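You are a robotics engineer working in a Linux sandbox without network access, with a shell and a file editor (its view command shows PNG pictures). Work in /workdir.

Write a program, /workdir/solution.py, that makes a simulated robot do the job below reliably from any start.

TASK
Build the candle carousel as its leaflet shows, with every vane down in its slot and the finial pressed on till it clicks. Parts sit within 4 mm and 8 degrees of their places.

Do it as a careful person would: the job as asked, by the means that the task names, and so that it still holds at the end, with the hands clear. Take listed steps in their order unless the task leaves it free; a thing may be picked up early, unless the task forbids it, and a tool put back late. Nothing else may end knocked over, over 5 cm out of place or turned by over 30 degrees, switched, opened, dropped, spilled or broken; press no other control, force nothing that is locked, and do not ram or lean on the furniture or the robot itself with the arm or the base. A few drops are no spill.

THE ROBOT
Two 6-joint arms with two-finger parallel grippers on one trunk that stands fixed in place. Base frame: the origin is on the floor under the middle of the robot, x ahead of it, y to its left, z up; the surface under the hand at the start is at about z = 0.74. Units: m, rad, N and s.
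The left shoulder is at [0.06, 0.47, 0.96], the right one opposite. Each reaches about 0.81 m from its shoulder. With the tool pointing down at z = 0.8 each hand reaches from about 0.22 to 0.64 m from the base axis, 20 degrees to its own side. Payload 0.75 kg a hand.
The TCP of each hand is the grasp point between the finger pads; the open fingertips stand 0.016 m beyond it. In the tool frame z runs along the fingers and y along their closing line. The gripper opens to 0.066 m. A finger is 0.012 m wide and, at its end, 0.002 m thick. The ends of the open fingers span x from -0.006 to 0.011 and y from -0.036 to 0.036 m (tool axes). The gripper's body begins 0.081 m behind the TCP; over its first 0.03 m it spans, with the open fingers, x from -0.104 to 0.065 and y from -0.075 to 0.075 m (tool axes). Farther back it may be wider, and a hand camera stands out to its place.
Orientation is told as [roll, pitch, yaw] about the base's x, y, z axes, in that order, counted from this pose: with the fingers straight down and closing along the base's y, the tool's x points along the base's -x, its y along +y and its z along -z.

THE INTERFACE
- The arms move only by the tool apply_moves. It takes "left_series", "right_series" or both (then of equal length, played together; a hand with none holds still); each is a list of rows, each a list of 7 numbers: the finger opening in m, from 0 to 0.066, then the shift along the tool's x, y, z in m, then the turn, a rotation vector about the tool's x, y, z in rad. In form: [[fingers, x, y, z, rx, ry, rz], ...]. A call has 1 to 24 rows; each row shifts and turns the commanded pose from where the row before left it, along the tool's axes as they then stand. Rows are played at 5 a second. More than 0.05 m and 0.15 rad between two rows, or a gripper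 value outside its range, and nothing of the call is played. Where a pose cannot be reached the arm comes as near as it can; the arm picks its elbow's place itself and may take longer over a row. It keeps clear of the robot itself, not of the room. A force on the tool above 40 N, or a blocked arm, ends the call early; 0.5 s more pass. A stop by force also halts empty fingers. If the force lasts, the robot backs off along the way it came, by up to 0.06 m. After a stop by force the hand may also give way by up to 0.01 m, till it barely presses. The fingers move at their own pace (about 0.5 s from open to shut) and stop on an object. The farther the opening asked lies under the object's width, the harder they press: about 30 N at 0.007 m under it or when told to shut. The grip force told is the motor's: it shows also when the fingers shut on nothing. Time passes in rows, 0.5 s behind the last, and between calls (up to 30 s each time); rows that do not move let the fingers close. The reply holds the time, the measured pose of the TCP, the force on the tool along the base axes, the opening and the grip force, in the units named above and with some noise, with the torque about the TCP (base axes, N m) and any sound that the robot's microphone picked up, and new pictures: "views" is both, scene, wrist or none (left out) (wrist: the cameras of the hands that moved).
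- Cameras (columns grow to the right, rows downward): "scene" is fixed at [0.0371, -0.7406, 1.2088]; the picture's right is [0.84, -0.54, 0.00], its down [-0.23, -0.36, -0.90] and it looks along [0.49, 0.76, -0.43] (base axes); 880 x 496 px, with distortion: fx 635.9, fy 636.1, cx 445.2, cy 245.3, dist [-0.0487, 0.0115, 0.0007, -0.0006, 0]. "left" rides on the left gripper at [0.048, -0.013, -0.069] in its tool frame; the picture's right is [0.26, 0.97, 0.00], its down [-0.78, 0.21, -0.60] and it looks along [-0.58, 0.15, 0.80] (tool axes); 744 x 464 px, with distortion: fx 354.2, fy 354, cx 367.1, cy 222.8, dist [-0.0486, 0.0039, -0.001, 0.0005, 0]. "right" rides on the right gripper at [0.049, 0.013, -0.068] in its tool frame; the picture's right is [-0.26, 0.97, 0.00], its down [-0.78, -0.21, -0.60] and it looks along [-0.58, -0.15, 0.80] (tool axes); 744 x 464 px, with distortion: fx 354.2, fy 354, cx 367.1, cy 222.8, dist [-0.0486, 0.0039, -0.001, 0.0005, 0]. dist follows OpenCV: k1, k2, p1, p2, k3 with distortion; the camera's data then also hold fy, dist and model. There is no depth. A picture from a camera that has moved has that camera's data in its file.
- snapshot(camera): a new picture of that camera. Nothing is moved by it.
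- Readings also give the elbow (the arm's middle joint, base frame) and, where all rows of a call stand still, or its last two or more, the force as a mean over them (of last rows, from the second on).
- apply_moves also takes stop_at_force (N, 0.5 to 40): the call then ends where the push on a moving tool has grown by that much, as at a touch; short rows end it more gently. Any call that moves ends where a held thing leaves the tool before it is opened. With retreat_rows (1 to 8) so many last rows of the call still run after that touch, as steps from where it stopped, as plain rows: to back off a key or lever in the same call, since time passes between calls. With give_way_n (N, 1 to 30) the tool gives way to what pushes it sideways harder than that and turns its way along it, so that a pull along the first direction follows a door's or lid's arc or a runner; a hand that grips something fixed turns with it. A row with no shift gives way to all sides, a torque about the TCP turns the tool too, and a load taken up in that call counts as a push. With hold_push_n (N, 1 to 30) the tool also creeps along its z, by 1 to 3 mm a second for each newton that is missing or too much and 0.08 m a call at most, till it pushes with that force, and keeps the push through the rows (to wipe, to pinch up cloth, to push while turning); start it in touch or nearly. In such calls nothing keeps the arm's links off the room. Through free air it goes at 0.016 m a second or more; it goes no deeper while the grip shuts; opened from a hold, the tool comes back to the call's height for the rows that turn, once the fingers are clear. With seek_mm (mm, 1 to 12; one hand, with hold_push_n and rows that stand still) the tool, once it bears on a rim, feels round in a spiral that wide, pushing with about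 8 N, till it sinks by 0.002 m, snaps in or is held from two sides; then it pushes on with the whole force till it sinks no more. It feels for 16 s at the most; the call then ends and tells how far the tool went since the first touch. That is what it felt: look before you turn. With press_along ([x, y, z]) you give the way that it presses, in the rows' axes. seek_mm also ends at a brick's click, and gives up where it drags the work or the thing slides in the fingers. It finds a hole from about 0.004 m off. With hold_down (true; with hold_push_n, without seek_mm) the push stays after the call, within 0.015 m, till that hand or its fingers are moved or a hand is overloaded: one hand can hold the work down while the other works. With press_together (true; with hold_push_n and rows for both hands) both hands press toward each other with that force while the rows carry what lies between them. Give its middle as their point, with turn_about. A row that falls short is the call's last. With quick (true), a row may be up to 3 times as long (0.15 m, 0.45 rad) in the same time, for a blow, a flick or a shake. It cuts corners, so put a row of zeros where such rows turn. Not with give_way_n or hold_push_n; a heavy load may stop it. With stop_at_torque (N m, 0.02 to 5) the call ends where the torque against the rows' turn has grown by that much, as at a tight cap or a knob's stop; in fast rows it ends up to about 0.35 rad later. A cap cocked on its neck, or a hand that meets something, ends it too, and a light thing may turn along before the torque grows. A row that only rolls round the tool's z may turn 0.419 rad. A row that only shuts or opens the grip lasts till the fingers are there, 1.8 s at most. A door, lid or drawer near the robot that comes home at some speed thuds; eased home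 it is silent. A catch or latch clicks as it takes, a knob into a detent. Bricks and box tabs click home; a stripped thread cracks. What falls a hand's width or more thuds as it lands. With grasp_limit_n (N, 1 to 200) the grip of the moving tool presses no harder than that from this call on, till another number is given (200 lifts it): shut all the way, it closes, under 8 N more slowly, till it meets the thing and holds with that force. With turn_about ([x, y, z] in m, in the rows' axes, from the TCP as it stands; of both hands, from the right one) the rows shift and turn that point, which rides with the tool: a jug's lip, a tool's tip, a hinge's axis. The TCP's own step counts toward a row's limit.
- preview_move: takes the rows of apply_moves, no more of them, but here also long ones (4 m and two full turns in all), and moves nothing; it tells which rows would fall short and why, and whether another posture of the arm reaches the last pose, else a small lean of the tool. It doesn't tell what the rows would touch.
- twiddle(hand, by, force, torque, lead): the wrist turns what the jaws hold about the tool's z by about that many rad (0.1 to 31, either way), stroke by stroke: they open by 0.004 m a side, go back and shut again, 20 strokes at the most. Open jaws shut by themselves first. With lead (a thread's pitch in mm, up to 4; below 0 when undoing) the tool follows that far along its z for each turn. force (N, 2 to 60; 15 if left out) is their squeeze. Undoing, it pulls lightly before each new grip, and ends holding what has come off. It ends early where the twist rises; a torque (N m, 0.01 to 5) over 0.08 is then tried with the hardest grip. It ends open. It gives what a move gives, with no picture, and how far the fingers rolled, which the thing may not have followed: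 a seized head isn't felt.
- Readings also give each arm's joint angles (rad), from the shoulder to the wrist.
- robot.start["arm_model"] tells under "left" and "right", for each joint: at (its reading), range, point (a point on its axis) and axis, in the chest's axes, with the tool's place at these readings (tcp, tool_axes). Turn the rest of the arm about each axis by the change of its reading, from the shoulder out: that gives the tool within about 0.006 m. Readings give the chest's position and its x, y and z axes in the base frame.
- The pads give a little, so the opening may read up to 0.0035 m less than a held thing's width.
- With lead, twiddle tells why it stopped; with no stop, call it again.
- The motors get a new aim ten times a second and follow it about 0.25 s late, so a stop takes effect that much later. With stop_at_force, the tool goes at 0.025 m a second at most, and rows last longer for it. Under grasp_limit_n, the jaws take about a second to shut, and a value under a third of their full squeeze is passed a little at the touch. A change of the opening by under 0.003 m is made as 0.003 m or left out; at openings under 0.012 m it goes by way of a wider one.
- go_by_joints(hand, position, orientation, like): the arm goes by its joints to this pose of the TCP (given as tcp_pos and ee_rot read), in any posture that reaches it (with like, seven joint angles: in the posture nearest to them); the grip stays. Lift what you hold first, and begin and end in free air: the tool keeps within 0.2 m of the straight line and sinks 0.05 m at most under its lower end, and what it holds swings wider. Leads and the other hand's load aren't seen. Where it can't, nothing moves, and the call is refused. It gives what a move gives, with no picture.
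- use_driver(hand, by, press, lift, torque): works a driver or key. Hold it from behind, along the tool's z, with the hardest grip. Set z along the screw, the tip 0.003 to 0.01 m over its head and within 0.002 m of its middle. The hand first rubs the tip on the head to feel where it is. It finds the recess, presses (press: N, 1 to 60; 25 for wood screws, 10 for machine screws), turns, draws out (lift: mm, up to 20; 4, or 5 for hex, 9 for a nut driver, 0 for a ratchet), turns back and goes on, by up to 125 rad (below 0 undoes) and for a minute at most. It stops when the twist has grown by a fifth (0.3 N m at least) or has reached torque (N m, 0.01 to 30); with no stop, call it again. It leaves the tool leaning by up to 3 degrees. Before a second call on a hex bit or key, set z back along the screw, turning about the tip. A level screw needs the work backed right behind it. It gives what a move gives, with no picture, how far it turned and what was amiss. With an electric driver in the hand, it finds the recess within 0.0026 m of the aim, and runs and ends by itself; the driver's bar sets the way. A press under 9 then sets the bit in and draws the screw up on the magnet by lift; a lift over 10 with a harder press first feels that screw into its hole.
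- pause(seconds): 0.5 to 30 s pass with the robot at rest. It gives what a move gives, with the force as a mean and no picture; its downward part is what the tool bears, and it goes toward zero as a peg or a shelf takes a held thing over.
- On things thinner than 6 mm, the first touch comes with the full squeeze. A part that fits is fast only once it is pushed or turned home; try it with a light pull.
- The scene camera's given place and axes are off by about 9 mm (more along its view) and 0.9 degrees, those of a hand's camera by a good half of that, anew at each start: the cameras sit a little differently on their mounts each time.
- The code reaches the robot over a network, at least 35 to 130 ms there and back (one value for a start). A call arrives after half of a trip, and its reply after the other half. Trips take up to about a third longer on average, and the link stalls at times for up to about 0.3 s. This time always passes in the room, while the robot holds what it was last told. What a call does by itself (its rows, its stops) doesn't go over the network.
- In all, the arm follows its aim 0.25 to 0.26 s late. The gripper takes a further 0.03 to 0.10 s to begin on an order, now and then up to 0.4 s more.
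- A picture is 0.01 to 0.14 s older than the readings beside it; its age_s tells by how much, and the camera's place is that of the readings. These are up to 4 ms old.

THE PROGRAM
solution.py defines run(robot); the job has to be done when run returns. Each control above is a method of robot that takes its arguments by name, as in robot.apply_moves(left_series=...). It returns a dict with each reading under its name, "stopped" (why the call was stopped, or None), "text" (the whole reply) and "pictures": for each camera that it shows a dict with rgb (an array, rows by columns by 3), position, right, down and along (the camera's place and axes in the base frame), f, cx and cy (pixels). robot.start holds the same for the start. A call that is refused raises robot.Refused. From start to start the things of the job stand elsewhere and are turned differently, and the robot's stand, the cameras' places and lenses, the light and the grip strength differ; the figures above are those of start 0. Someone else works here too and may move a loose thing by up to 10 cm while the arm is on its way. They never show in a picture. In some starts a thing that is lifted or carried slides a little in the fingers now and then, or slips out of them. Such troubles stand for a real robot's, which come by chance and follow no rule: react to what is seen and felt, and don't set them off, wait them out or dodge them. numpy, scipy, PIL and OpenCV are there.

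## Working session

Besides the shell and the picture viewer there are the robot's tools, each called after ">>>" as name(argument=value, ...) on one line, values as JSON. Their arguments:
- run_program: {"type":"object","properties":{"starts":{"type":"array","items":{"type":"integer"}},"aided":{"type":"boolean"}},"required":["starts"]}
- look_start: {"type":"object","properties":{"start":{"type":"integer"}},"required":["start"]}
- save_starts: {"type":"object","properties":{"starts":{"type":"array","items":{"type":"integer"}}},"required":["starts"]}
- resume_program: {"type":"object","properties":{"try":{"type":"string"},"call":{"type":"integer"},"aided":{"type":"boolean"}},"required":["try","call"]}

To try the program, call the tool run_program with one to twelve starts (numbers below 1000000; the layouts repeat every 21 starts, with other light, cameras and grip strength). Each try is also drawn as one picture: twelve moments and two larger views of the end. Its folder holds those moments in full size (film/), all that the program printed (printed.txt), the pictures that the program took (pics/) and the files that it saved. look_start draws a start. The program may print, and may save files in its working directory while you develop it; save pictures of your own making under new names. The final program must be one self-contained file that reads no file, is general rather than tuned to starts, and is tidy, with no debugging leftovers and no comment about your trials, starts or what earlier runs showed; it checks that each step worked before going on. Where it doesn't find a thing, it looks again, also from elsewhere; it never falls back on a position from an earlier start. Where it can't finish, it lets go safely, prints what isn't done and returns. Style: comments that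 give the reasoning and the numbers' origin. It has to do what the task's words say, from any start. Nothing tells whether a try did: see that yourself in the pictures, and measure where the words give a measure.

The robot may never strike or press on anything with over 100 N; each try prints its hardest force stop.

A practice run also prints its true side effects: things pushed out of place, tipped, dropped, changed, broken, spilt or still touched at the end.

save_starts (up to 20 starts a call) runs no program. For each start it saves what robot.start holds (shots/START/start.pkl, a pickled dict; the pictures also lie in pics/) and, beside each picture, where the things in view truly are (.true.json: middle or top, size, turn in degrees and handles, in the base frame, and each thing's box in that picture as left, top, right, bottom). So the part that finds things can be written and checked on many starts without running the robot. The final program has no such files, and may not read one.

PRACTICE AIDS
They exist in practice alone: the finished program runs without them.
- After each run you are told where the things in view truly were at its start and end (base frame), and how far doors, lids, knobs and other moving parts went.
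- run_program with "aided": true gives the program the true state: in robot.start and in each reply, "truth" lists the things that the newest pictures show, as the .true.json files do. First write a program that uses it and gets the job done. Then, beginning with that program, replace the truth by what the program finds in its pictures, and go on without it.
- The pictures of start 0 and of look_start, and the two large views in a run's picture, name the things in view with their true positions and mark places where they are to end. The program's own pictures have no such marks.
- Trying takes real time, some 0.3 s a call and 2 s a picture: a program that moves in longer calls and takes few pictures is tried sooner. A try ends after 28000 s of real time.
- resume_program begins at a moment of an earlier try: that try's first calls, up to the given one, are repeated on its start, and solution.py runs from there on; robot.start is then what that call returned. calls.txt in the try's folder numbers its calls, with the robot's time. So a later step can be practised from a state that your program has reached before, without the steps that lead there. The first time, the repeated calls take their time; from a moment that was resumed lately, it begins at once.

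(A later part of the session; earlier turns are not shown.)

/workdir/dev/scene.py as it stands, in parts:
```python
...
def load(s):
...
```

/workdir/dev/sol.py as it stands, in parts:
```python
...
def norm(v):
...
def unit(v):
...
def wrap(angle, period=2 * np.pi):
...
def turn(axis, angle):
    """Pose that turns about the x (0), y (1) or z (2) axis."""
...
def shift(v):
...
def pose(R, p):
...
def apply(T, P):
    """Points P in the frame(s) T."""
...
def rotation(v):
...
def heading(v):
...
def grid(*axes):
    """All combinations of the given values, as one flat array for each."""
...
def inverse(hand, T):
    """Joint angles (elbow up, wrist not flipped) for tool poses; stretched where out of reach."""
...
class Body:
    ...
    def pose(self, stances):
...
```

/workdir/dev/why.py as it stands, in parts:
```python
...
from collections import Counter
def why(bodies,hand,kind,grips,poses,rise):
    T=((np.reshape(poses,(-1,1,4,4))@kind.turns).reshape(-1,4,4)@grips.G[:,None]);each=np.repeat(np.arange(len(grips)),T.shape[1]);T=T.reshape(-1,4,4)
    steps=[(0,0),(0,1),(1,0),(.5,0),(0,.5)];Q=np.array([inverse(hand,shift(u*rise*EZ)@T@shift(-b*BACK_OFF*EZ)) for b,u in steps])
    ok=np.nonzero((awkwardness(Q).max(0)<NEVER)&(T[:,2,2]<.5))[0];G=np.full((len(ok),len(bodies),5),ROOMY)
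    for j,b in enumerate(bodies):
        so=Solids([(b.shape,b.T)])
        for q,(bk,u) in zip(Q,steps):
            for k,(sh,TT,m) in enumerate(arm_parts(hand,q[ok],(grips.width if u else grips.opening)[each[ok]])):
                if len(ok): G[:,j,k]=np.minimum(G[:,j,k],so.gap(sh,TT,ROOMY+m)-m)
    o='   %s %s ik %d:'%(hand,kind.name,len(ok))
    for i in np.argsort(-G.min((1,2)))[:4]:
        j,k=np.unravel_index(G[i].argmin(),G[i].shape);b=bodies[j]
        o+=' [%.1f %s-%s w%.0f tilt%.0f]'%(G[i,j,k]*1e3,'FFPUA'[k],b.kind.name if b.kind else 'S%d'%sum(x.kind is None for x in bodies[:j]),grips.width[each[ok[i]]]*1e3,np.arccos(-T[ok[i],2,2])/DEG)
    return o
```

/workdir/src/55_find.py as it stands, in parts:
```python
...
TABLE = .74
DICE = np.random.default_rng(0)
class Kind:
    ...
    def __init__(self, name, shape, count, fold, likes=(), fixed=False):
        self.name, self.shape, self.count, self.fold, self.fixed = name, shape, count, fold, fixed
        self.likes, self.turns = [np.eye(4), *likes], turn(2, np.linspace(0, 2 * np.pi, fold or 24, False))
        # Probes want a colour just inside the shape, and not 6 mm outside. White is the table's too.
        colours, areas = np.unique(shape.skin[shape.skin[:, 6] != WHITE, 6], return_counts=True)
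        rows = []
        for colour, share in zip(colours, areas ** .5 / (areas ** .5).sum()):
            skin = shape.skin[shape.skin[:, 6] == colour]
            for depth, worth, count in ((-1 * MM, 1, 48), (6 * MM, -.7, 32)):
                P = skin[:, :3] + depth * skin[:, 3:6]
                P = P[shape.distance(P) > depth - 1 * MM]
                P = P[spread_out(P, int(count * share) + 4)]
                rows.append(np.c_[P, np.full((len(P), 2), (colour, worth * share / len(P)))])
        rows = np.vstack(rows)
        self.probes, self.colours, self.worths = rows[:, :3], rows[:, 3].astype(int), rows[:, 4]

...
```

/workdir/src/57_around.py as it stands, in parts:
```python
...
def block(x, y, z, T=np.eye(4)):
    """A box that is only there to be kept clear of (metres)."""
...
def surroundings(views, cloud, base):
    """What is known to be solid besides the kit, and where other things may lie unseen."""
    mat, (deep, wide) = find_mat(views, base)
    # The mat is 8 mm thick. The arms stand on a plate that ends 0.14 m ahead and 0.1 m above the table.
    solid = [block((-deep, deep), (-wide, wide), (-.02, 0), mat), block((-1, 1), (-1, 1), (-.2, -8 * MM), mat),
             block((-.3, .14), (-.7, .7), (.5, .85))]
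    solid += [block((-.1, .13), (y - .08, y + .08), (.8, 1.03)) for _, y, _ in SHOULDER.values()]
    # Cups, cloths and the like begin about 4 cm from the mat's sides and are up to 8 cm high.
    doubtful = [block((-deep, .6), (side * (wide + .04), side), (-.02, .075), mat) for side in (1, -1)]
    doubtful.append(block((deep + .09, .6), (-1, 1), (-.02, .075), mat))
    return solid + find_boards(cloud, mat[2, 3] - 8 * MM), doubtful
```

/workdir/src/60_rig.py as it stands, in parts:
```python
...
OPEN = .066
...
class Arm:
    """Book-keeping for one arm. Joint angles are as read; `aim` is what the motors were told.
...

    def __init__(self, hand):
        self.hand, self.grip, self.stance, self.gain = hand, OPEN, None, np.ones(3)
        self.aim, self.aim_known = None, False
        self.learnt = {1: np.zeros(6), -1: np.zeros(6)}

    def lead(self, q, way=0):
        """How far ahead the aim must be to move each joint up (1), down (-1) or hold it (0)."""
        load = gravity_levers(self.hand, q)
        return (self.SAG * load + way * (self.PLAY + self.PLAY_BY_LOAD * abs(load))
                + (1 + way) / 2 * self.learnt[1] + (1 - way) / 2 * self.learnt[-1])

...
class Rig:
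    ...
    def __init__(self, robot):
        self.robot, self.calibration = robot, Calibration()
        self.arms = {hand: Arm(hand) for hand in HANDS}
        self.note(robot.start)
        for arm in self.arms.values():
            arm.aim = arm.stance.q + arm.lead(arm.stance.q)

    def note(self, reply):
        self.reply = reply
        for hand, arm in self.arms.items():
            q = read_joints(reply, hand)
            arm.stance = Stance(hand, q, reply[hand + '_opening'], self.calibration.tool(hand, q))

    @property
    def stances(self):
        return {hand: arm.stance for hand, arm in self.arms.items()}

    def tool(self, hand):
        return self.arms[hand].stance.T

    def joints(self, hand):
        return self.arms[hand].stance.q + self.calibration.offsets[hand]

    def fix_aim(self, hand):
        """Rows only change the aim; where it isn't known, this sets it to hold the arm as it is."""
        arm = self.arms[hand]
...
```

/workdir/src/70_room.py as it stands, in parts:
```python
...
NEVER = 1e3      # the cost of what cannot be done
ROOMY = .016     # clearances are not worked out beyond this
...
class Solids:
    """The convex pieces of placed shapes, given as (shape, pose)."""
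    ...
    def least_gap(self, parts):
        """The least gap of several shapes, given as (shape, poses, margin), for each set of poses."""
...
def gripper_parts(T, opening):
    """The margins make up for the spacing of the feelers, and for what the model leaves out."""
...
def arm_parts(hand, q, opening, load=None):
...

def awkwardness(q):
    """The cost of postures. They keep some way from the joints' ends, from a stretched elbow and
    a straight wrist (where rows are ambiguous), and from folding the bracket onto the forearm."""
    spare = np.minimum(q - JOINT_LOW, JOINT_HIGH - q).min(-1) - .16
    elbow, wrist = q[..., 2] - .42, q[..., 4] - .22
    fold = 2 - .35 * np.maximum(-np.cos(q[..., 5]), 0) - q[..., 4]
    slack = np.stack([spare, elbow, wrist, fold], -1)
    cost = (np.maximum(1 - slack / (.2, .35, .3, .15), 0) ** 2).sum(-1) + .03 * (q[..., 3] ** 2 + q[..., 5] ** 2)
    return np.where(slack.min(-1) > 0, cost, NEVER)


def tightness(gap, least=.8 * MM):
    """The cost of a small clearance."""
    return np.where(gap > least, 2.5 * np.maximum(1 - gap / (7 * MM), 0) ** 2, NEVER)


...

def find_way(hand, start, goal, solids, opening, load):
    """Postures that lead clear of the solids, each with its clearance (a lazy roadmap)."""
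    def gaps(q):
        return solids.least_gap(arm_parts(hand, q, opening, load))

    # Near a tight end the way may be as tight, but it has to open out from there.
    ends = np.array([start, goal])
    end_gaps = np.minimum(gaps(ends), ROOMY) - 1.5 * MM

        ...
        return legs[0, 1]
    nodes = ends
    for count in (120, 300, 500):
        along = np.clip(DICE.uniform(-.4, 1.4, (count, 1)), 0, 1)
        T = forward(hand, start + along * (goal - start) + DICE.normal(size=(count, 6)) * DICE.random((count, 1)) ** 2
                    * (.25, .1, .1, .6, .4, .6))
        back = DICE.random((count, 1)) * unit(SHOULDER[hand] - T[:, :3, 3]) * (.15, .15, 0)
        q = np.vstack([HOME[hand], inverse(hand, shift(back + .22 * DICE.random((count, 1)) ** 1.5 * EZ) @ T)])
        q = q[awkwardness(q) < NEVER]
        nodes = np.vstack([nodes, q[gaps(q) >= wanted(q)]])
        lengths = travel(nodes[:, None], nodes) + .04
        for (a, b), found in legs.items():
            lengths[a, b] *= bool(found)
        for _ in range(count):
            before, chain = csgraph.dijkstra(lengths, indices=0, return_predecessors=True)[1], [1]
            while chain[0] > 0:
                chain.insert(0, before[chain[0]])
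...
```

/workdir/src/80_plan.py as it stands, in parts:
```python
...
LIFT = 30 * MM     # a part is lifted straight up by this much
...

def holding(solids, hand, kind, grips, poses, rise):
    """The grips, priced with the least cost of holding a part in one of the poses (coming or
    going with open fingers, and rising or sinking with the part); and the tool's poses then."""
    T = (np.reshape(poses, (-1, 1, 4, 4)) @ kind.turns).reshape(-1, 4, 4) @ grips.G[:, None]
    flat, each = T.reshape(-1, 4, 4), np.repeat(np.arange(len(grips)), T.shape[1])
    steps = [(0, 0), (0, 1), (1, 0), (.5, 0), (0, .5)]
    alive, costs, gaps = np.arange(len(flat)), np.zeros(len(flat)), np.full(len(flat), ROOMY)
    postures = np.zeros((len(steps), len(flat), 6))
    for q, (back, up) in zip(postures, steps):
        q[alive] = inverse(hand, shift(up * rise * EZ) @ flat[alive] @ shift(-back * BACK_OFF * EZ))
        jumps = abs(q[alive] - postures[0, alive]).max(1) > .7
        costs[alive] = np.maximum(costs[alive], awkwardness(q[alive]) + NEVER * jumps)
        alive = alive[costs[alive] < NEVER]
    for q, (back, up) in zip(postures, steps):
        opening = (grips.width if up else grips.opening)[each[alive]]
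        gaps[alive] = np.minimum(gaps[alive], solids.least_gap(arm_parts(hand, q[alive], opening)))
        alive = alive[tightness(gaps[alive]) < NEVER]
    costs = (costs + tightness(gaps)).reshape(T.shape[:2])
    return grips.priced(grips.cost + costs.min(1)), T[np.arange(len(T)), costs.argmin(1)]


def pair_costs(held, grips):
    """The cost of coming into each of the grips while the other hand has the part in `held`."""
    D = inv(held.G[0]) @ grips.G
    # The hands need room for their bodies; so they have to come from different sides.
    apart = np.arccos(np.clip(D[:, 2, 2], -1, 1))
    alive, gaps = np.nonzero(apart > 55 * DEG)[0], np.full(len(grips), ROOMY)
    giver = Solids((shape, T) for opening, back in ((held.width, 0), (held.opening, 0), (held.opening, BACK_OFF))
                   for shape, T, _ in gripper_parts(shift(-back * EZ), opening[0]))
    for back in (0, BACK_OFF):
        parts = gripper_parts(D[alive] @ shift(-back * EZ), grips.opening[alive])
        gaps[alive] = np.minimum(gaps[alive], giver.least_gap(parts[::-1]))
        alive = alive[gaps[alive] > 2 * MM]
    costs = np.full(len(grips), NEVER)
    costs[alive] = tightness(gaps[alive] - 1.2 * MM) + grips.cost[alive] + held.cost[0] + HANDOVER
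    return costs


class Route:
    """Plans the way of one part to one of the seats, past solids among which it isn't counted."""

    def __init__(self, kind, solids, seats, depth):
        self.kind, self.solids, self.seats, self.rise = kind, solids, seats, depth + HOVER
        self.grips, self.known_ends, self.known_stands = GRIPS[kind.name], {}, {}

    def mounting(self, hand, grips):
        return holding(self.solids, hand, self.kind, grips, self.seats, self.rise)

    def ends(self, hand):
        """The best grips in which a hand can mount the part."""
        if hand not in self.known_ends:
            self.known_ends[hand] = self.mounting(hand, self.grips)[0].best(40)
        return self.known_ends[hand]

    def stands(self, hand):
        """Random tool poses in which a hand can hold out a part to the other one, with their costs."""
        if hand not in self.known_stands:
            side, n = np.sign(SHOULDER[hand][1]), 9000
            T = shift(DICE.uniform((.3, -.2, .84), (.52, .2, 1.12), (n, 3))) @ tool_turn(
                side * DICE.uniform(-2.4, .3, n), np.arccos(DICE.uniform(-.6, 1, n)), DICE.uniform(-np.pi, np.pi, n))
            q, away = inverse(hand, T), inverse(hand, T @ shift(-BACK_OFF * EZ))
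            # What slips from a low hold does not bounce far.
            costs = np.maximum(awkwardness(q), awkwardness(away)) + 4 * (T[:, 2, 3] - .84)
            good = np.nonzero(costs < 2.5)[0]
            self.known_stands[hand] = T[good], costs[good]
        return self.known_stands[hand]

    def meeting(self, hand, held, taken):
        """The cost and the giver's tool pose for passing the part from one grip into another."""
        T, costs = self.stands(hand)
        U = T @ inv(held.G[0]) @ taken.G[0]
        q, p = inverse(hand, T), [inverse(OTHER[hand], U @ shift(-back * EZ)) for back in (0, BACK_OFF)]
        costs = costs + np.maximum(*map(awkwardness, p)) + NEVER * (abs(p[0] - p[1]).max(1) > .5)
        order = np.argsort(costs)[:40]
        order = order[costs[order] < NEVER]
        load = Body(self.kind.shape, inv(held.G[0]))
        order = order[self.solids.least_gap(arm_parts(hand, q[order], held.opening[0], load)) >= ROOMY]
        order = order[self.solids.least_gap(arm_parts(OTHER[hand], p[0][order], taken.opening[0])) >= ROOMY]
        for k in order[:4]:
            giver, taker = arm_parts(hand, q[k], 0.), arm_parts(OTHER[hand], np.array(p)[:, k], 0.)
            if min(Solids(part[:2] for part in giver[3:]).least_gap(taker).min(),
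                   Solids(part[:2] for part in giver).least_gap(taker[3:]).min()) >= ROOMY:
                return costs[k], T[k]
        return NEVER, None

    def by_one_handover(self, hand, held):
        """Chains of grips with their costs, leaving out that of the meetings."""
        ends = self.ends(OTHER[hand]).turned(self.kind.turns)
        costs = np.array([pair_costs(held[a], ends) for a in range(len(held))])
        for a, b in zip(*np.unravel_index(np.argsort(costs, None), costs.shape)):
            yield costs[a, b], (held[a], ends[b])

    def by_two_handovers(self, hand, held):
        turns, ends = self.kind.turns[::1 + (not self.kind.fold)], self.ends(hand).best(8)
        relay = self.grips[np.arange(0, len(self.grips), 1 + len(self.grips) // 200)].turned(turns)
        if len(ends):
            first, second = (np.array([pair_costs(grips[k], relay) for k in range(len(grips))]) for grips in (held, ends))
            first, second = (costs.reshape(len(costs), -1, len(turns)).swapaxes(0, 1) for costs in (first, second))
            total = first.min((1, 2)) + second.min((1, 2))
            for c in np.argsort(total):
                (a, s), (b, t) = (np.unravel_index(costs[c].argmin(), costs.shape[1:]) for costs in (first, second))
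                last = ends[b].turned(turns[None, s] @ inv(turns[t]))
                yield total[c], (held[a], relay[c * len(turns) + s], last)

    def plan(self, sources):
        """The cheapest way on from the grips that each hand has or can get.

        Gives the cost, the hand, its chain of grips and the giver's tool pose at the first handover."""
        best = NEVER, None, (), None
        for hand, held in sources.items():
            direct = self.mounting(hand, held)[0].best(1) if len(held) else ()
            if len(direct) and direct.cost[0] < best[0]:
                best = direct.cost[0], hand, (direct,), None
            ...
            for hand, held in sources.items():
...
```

```bash
cd /workdir; python - <<'E'
def sub(f,a,b,n=1):
    s=open(f).read(); assert a in s,(f,a); open(f,'w').write(s.replace(a,b,n))
sub('src/55_find.py',"fold or 24, False","fold or 48, False")
s=open('src/70_room.py').read()
i=s.index('def awkwardness');j=s.index('def tightness')
s=s[:i]+'''def awkwardness(arm, q):
    """The cost of postures. They keep some way from the joints' ends, from a stretched elbow and
    a straight wrist (where rows are ambiguous), and from folding the bracket onto the forearm."""
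    read = q - arm.offsets
    spare = np.minimum(read - JOINT_LOW, JOINT_HIGH - read) - (.04, .02, .04, .08, .05, .08)
    fold = 2 - .35 * np.maximum(-np.cos(q[..., 5]), 0) - read[..., 4]
    slack = np.stack([spare.min(-1), read[..., 2] - .38, read[..., 4] - .16, fold], -1)
    cost = (np.maximum(1 - slack / (.12, .35, .3, .15), 0) ** 2).sum(-1) + .03 * (q[..., 3] ** 2 + q[..., 5] ** 2)
    return np.where(slack.min(-1) > 0, cost, NEVER)


'''+s[j:]
s=s.replace("def find_way(hand, start,","def find_way(arm, start,").replace('''    def gaps(q):
        return solids.least_gap(arm_parts(hand''','''    hand = arm.hand

    def gaps(q):
        return solids.least_gap(arm_parts(hand''').replace("awkwardness(q) < NEVER","awkwardness(arm, q) < NEVER")
open('src/70_room.py','w').write(s)
sub('src/60_rig.py',"""    def __init__(self, hand):
        self.hand, self.grip, self.stance, self.gain = hand, OPEN, None, np.ones(3)
""","""    def __init__(self, hand, calibration):
        self.hand, self.calibration = hand, calibration
        self.grip, self.stance, self.gain = OPEN, None, np.ones(3)
""")
sub('src/60_rig.py',"    def lead(self, q, way=0):","""    @property
    def offsets(self):
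        return self.calibration.offsets[self.hand]

    def lead(self, q, way=0):""")
sub('src/60_rig.py',"Arm(hand) for","Arm(hand, self.calibration) for")
sub('src/57_around.py',"""    solid = [block((-deep, deep), (-wide, wide), (-.02, 0), mat), block((-1, 1), (-1, 1), (-.2, -8 * MM), mat),
""","""    # Mat and table count as 1 mm lower than they are, since a fingertip may brush them.
    solid = [block((-deep, deep), (-wide, wide), (-.02, -1 * MM), mat), block((-1, 1), (-1, 1), (-.2, -9 * MM), mat),
""")
E
cat > src/75_grips.py <<'E'
# ---------------------------------------------------------------------------------------------
# Ways to hold the parts
# ---------------------------------------------------------------------------------------------

BACK_OFF = 25 * MM    # how far the open fingers come and go along their own length
PADS = np.array([3, 0, 10]) * MM   # where the pads meet a part, in the tool frame


class Grips:
    """Poses of the tool in a part's frame: `G` as it holds the part and `open_at` before the fingers
    shut. Each has the width between the pads, the opening with which they come, and a cost."""

    def __init__(self, G, open_at, width, opening, cost):
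        self.G, self.open_at, self.width, self.opening, self.cost = G, open_at, width, opening, cost

    @classmethod
    def of(cls, G, width, cost=0.):
        G = np.reshape(G, (-1, 4, 4))
        width, cost = (np.broadcast_to(a, len(G)) for a in (width, cost))
        # Openings under 12 mm are not set directly; 4 mm a side are well beyond the arm's scatter.
        return cls(G, G, width, np.clip(width + 8 * MM, 13 * MM, OPEN), cost)

    @classmethod
    def joined(cls, sets):
        return cls(*map(np.concatenate, zip(*[vars(grips).values() for grips in sets])))

    def __len__(self):
        return len(self.G)

    def __getitem__(self, index):
        return Grips(*[a[np.atleast_1d(index)] for a in vars(self).values()])

    def turned(self, turns):
        """Each grip after each of the turns of the part."""
        return Grips(*[(turns @ a[:, None]).reshape(-1, 4, 4) if a.ndim > 1 else a.repeat(len(turns))
                       for a in vars(self).values()])

    def priced(self, cost):
        return Grips(self.G, self.open_at, self.width, self.opening, np.minimum(cost, NEVER))

    def best(self, count):
        """The cheapest ones, but not many that are alike."""
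        chosen, costs, marks = [], self.cost.copy(), self.G[:, :3].reshape(-1, 12) * np.tile((1, 0, 1, 30), 3)
        while len(chosen) < count and costs.min(initial=NEVER) < NEVER:
            chosen.append(costs.argmin())
            costs = np.maximum(costs, self.cost + 3 * np.maximum(1 - norm(marks - marks[chosen[-1]]) / .7, 0))
            costs[chosen] = NEVER
        return self[np.array(chosen, int)]

    def room(self, shape):
        """How near the part comes to the open fingers on their way in."""
        part = Solids([(shape, np.eye(4))])
        return np.min([part.least_gap(gripper_parts(self.open_at @ shift(-back * BACK_OFF * EZ), self.opening))
                       for back in (0, .5, 1)], 0)

    def skewed(self, shape, count):
        """Grips that come up to 35 degrees askew; a light part swings into line as the pads shut."""
        grips = self[DICE.integers(len(self), size=count)]
        skews = unit(DICE.normal(size=(count, 3)) * (1, 0, 1)) * DICE.uniform(8, 35, (count, 1)) * DEG
        grips.open_at = grips.G @ shift(PADS) @ pose(rotation(skews), np.zeros(3)) @ shift(-PADS)
        grips.opening = np.minimum(grips.opening + .03 * norm(skews), OPEN)
        grips.cost = grips.cost + .5 + 8 * norm(skews) ** 2
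        return grips[grips.room(shape) > 2 * MM]


def pinches(point, width, cost, T=np.eye(4), sides=(0,), depths=(9,), step=7.5):
    """Grips that close on a point (mm) along the y axis of T, coming from all round that axis;
    `depths` are the point's z in the tool frame, where the fingers end at 16."""
    roll, side, depth = grid(np.arange(0, 360, step) * DEG, np.array(sides) * DEG, depths)
    G = shift(np.array(point) * MM) @ T @ turn(1, roll) @ turn(2, side) @ shift(-np.outer(depth, MM * EZ) - PADS * EX)
    return Grips.of(G, width * MM, cost + .15 * (depth - 9))


def grips_on(shape, *spots):
    """Those of the pinches in which nothing but the pads comes near the part."""
    grips = Grips.joined(spots)
    touch = Solids([(shape, np.eye(4))]).least_gap(gripper_parts(grips.G, grips.width))
    return grips[(grips.room(shape) > .9 * MM) & (touch > -.4 * MM)]


BOTH = (0, 180)
ON_BLADE = pose(BLADE @ turn(0, 90 * DEG), np.zeros(3))
GRIPS = {
    'platter': grips_on(PLATTER, *[pinches((0, 0, z), 6, cost, turn(2, a * DEG), step=15)
                                   for z, cost in ((100, 0), (70, .2), (140, .6)) for a in range(0, 120, 15)]),
    'tree': grips_on(TREE, pinches((0, 0, 16.5), 26, 0, depths=(9, 12)), pinches((0, 0, 4.5), 16.8, 1, depths=(11.5,)),
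                     pinches((0, 0, 28.5), 20.8, 2.5, depths=(11,)), pinches((0, 0, 40.5), 14.8, 3, depths=(11,))),
    'post': grips_on(POST, pinches((0, 0, 88), 15, .1), pinches((0, 0, 60), 15, 0), pinches((0, 0, 10), 24, 1)),
    'beam': grips_on(BEAM, *[pinches((0, y, 5), 22, y / 40, turn(2, 90 * DEG), BOTH, (11, 13)) for y in (0, 25, 50)]),
    'taper': grips_on(TAPER, *[pinches((0, 0, z), 12.8, cost, depths=(9, 12)) for z, cost in ((54, 0), (32, .1), (10, 1))]),
    'hub': grips_on(HUB, pinches((0, 0, 12), 54, 0, turn(2, 90 * DEG), BOTH)),
    'vane': grips_on(VANE, pinches((4.6, 0, 10.5), 6.2, 0, sides=BOTH, depths=(9, 12)),
                     pinches((0, 0, -6.5), 4.1, 1.5, sides=BOTH, depths=(11,), step=15),
                     pinches((8.5, 0, 8.85), 17.7, 1.5, turn(0, 90 * DEG), BOTH, (13,), 15),
                     *[pinches((x, 0, 11.9), 2.2, x / 60, ON_BLADE, BOTH, (11,)) for x in (32, 50, 68)]),
    'finial': grips_on(FINIAL, pinches((0, 0, 30), 18.2, 0, depths=(10, 12.5)), pinches((0, 0, 5), 14.2, .5, depths=(12,))),
}
E
python - <<'E'
s=open('/workdir/src/80_plan.py').read()
i=s.index('def holding');j=s.index('def pair_costs')
s=s[:i]+'''def holding(solids, arm, kind, grips, poses, rise):
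    """The grips, priced with the least cost of holding a part in one of the poses (coming or
    going with open fingers, and rising or sinking with the part); and the tool's poses then."""
    T = (np.reshape(poses, (-1, 1, 4, 4)) @ kind.turns).reshape(-1, 4, 4) @ grips.open_at[:, None]
    steps = [(0, 0), (0, 1), (1, 0), (.5, 0), (0, .5)]

    def posture(T, back, up):
        return inverse(arm.hand, shift(up * rise * EZ) @ T @ shift(-back * BACK_OFF * EZ))

    # The postures are judged first; a wrist that lies this low would put the palm into the table.
    costs = np.where(T[..., 2, 3] - .1 * T[..., 2, 2] > TABLE + .04, 0, NEVER)
    for back, up in steps[:3]:
        alive = costs < NEVER
        q = posture(T[alive], back, up)
        if back == up:
            there = np.zeros(costs.shape + (6,))
            there[alive] = q
        costs[alive] = np.maximum(costs[alive], awkwardness(arm, q) + NEVER * (abs(q - there[alive]).max(1) > .7))
    # Then the clearances, for each grip only as long as it may still gain by another pose.
    order, totals = np.argsort(costs, 1), np.full(costs.shape, NEVER)
    for some in np.split(order, (2, 6, 16), axis=1):
        i, j = np.nonzero(np.take_along_axis(costs, some, 1) < totals.min(1, keepdims=True) - .3)
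        j, gaps = some[i, j], np.full(len(i), ROOMY)
        for back, up in steps:
            opening = (grips.width if up else grips.opening)[i]
            gaps = np.minimum(gaps, solids.least_gap(arm_parts(arm.hand, posture(T[i, j], back, up), opening)))
            i, j, gaps = (a[tightness(gaps) < NEVER] for a in (i, j, gaps))
        totals[i, j] = costs[i, j] + tightness(gaps)
    return grips.priced(grips.cost + totals.min(1)), T[np.arange(len(T)), totals.argmin(1)]


'''+s[j:]
s=s.replace("def __init__(self, kind, solids, seats, depth):\n        self.kind,","def __init__(self, arms, kind, solids, seats, depth):\n        self.arms, self.kind,").replace("self.rise = kind,","self.rise = arms, kind,")
s=s.replace("holding(self.solids, hand, self.kind","holding(self.solids, self.arms[hand], self.kind")
s=s.replace("np.maximum(awkwardness(q), awkwardness(away))","awkwardness(self.arms[hand], np.array([q, away])).max(0)")
s=s.replace("np.maximum(*map(awkwardness, p))","awkwardness(self.arms[OTHER[hand]], np.array(p)).max(0)")
s=s.replace("[0].best(40)","[0].best(24)").replace("self.ends(OTHER[hand]).turned(self.kind.turns)","self.ends(OTHER[hand]).turned(self.turns)")
s=s.replace("        self.grips, self.known_ends,","        self.turns = kind.turns[::1 if kind.fold else 3]\n        self.grips, self.known_ends,")
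s=s.replace("turns, ends = self.kind.turns[::1 + (not self.kind.fold)], self.ends(hand).best(8)","turns, ends = self.turns, self.ends(hand).best(8)")
s=s.replace("self.grips[np.arange(0, len(self.grips), 1 + len(self.grips) // 200)].turned(turns)","self.grips.best(150 if self.kind.fold else 50).turned(turns)")
s=s.replace("""    def mounting(self, hand, grips):""","""    def picks(self, hand, part, skewed):
        grips = self.grips
        if skewed:
            grips = Grips.joined([grips, grips.skewed(part.shape, 3000 if self.kind.fold else 600)])
        return holding(self.solids, self.arms[hand], self.kind, grips, part.T, LIFT)[0].best(100)

    def mounting(self, hand, grips):
        grips = Grips.of(grips.G, grips.width, grips.cost)""")
s=s.replace("direct = self.mounting(hand, held)[0].best(1) if len(held) else ()","direct = held.priced(self.mounting(hand, held)[0].cost).best(1)")
open('/workdir/src/80_plan.py','w').write(s)
s=open('/workdir/dev/why.py').read()
s=s.replace("def why(bodies,hand,","def why(bodies,arm,").replace("    T=((np","    hand=arm.hand;T=((np").replace("awkwardness(Q)","awkwardness(arm,Q)")
open('/workdir/dev/why.py','w').write(s)
E
cat > dev/t2.py <<'E'
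import time
from why import *
def seats(base,py=0,hy=30):
    base=pose(turn(2,wrap(heading(base[:3,0]),np.pi)),base[:3,3]);at=lambda T,p:T@shift(np.array(p)*MM)
    pl=at(base,(0,0,19))@turn(2,py*DEG);hub=at(base,(0,0,176))@turn(2,hy*DEG);sl=hub@SLOT_PLACES;sl[:,:3,3]=apply(hub,SLOT_PLACES[:,:3,3]*MM)
    return [('platter',[pl],23),('tree',[at(pl,p) for p in TREE_PLACES],10),('post',[at(base,p) for p in POST_PLACES],16),('beam',[at(base,(0,0,141))],43),
      ('taper',[at(base,p) for p in CUP_PLACES],12),('hub',[hub],8),('vane',sl[::2],13),('vane',sl[1::2],13),('finial',[at(hub,(0,0,22))],8)]
if __name__=='__main__':
  for s in map(int,sys.argv[1:]):
    cal,V,tr,B=load(s);S,D=surroundings(V,cal.cloud,B[0]);done=[];line='%d:'%s;arms={h:Arm(h,cal) for h in HANDS};t0=time.time()
    for name,ST,depth in seats(B[0].T):
        ST=list(ST);kind=KINDS[name];line+=' | '+name[:4]
        while ST:
            t=time.time();parts=[b for b in B if b.kind is kind and b not in done]
            if not parts: line+=' none';break
            ST.sort(key=lambda T:-T[0,3]);seat=ST.pop(0);p=parts[0]
            for lvl in (0,1,2):
                bs=[b for b in B+S+D*(lvl<2) if b is not p]
                so=Solids((b.shape,b.T) for b in bs);r=Route(arms,kind,so,[seat],depth*MM)
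                src={h:r.picks(h,p,lvl>0) for h in HANDS}
                c,h,chain,T=r.plan(src)
                if h: break
            ns,ne=[len(x) for x in src.values()],[len(r.ends(h)) for h in HANDS] if c>=NEVER else ''
            line+=' %s%d%s:%.1f'%(h[0],len(chain),' sd'[lvl].strip(),c)+('(%.0fs)'%(time.time()-t) if time.time()-t>4 else '') if h else ' FAIL%s%s'%(ns,ne)
            if not h:
                if not any(ns): print('pick',p.T[:3,3],p.T[2,:3],*[why(bs,x,kind,r.grips,[p.T],LIFT)[:110] for x in arms.values()])
                if not any(ne): print('place',(seat-B[0].T)[:3,3]*1e3,*[why(bs,x,kind,r.grips,[seat],r.rise)[:110] for x in arms.values()])
            p.T=seat;done.append(p)
    print(line,'t%.0f'%(time.time()-t0),flush=True)
E
(./py dev/t2.py 0 1 2 3 > /tmp/a.txt &  ./py dev/t2.py 6 7 8 9 >/tmp/b.txt; wait); cat /tmp/a.txt /tmp/b.txt
```

```text
place [ 14.76  -8.44 198.  ]    left vane ik 56: [-1.4 F-vane w2 tilt68] [-1.5 P-vane w2 tilt71] [-1.5 F-vane w6 tilt45] [-2.1 P-vane w6 ti    right vane ik 47: [0.5 P-beam w2 tilt117] [-5.5 P-beam w2 tilt118] [-5.7 P-post w2 tilt117] [-7.9 P-beam w2
0: | plat r1:0.0 | tree r2d:11.2 r1:3.6 r1:0.4 | post r1:0.1 r1:0.3 | beam l2:6.9 | tape r1:0.2 r2:5.0 r1:0.0 r1:0.1 | hub r1:0.5 | vane l3:10.4 l2:4.2 l2:7.9 | vane FAIL[100, 55][0, 0] l3s:10.1 l2:4.6 | fini l2:5.6 t12
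1: | plat r1:0.1 | tree l2:12.2 l1:0.3 l1:1.8 | post r1:0.0 l1:0.0 | beam l1:2.0 | tape r1:0.1 l1:0.1 r1:0.0 l1:0.2 | hub r1:0.4 | vane l2:5.5 l1:2.2 l1:2.0 | vane l3:11.8 none | fini l1:0.4 t7
2: | plat r1:0.0 | tree r1:5.8 r1:1.1 r1:0.2 | post l1:0.1 r1:0.0 | beam l2:6.6 | tape l1:3.2 r1:0.1 r1:0.1 l1:0.0 | hub r1:0.6 | vane l2s:7.4 l1:2.1 l2:7.7 | vane l2:5.4 l1:1.0 l1:3.4 | fini l2:8.3 t6
3: | plat r1:0.0 | tree r1:1.8 r1:4.0 r1:0.8 | post r1:0.1 r1:0.3 | beam l1:2.5 | tape r1:0.1 l1:3.1 r1:0.0 l1:0.0 | hub r1:0.4 | vane l2:6.2 l2:7.0 l1:2.6 | vane FAIL[100, 0][0, 1] l3:9.4 l2:4.8 | fini l2:5.2 t8
6: | plat r1:0.1 | tree r1:2.5 l1:0.1 l1:1.6 | post r1:0.0 l1:0.0 | beam l1s:3.1 | tape r1:0.1 l1:0.1 r1:0.0 l1:0.1 | hub r1:0.5 | vane l1:0.6 l1:0.7 l1:1.9 | vane l1:1.5 l1:1.1 l2:7.2 | fini l2:4.7 t8
7: | plat r1:0.0 | tree r1:1.7 l1:3.7 l1:0.2 | post r1:0.1 r1:0.3 | beam l2:5.6 | tape r1:0.2 l1:0.3 r1:0.0 l1:0.0 | hub r1:0.1 | vane l3:10.1 l1:1.4 l1:2.2 | vane FAIL[100, 0][0, 2] l3:9.8 l2:5.3 | fini l1:2.2 t9
8: | plat r1:0.0 | tree l2:8.8 r1:0.1 l1:1.2 | post r1:0.1 r1:0.3 | beam l2:6.1 | tape r1:0.1 l1:1.7 l1:0.0 l1:0.1 | hub r1:0.3 | vane l3:10.1 l2:5.4 l1:2.2 | vane FAIL[100, 0][0, 1] l1:1.3 l1:2.1 | fini l3:10.3 t10
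pick [0.62 0.16 0.75] [ 0.13 -0.98  0.16]    left vane ik 30: [-49.6 P-S1 w6 tilt78] [-49.6 P-S1 w6 tilt78] [-50.3 P-S1 w6 tilt78] [-50.9 P-S1 w6 tilt78    right vane ik 0:
pick [0.43 0.36 0.76] [-0.14 -0.71  0.69]    left vane ik 177: [-4.3 F-vane rack w6 tilt48] [-4.3 F-vane rack w6 tilt47] [-4.5 F-vane rack w6 tilt46] [-    right vane ik 0:
9: | plat r1:0.0 | tree r1:1.8 r1:0.8 r1:0.2 | post l1:0.0 r1:0.0 | beam l1:3.3 | tape l1:0.2 r1:0.3 r1:0.1 r1:0.0 | hub r1:1.0 | vane l2:5.5 l2s:7.3 FAIL[0, 0][24, 24] | vane FAIL[0, 0][0, 2] l3s:15.1 none | fini l1:1.2 t10
```

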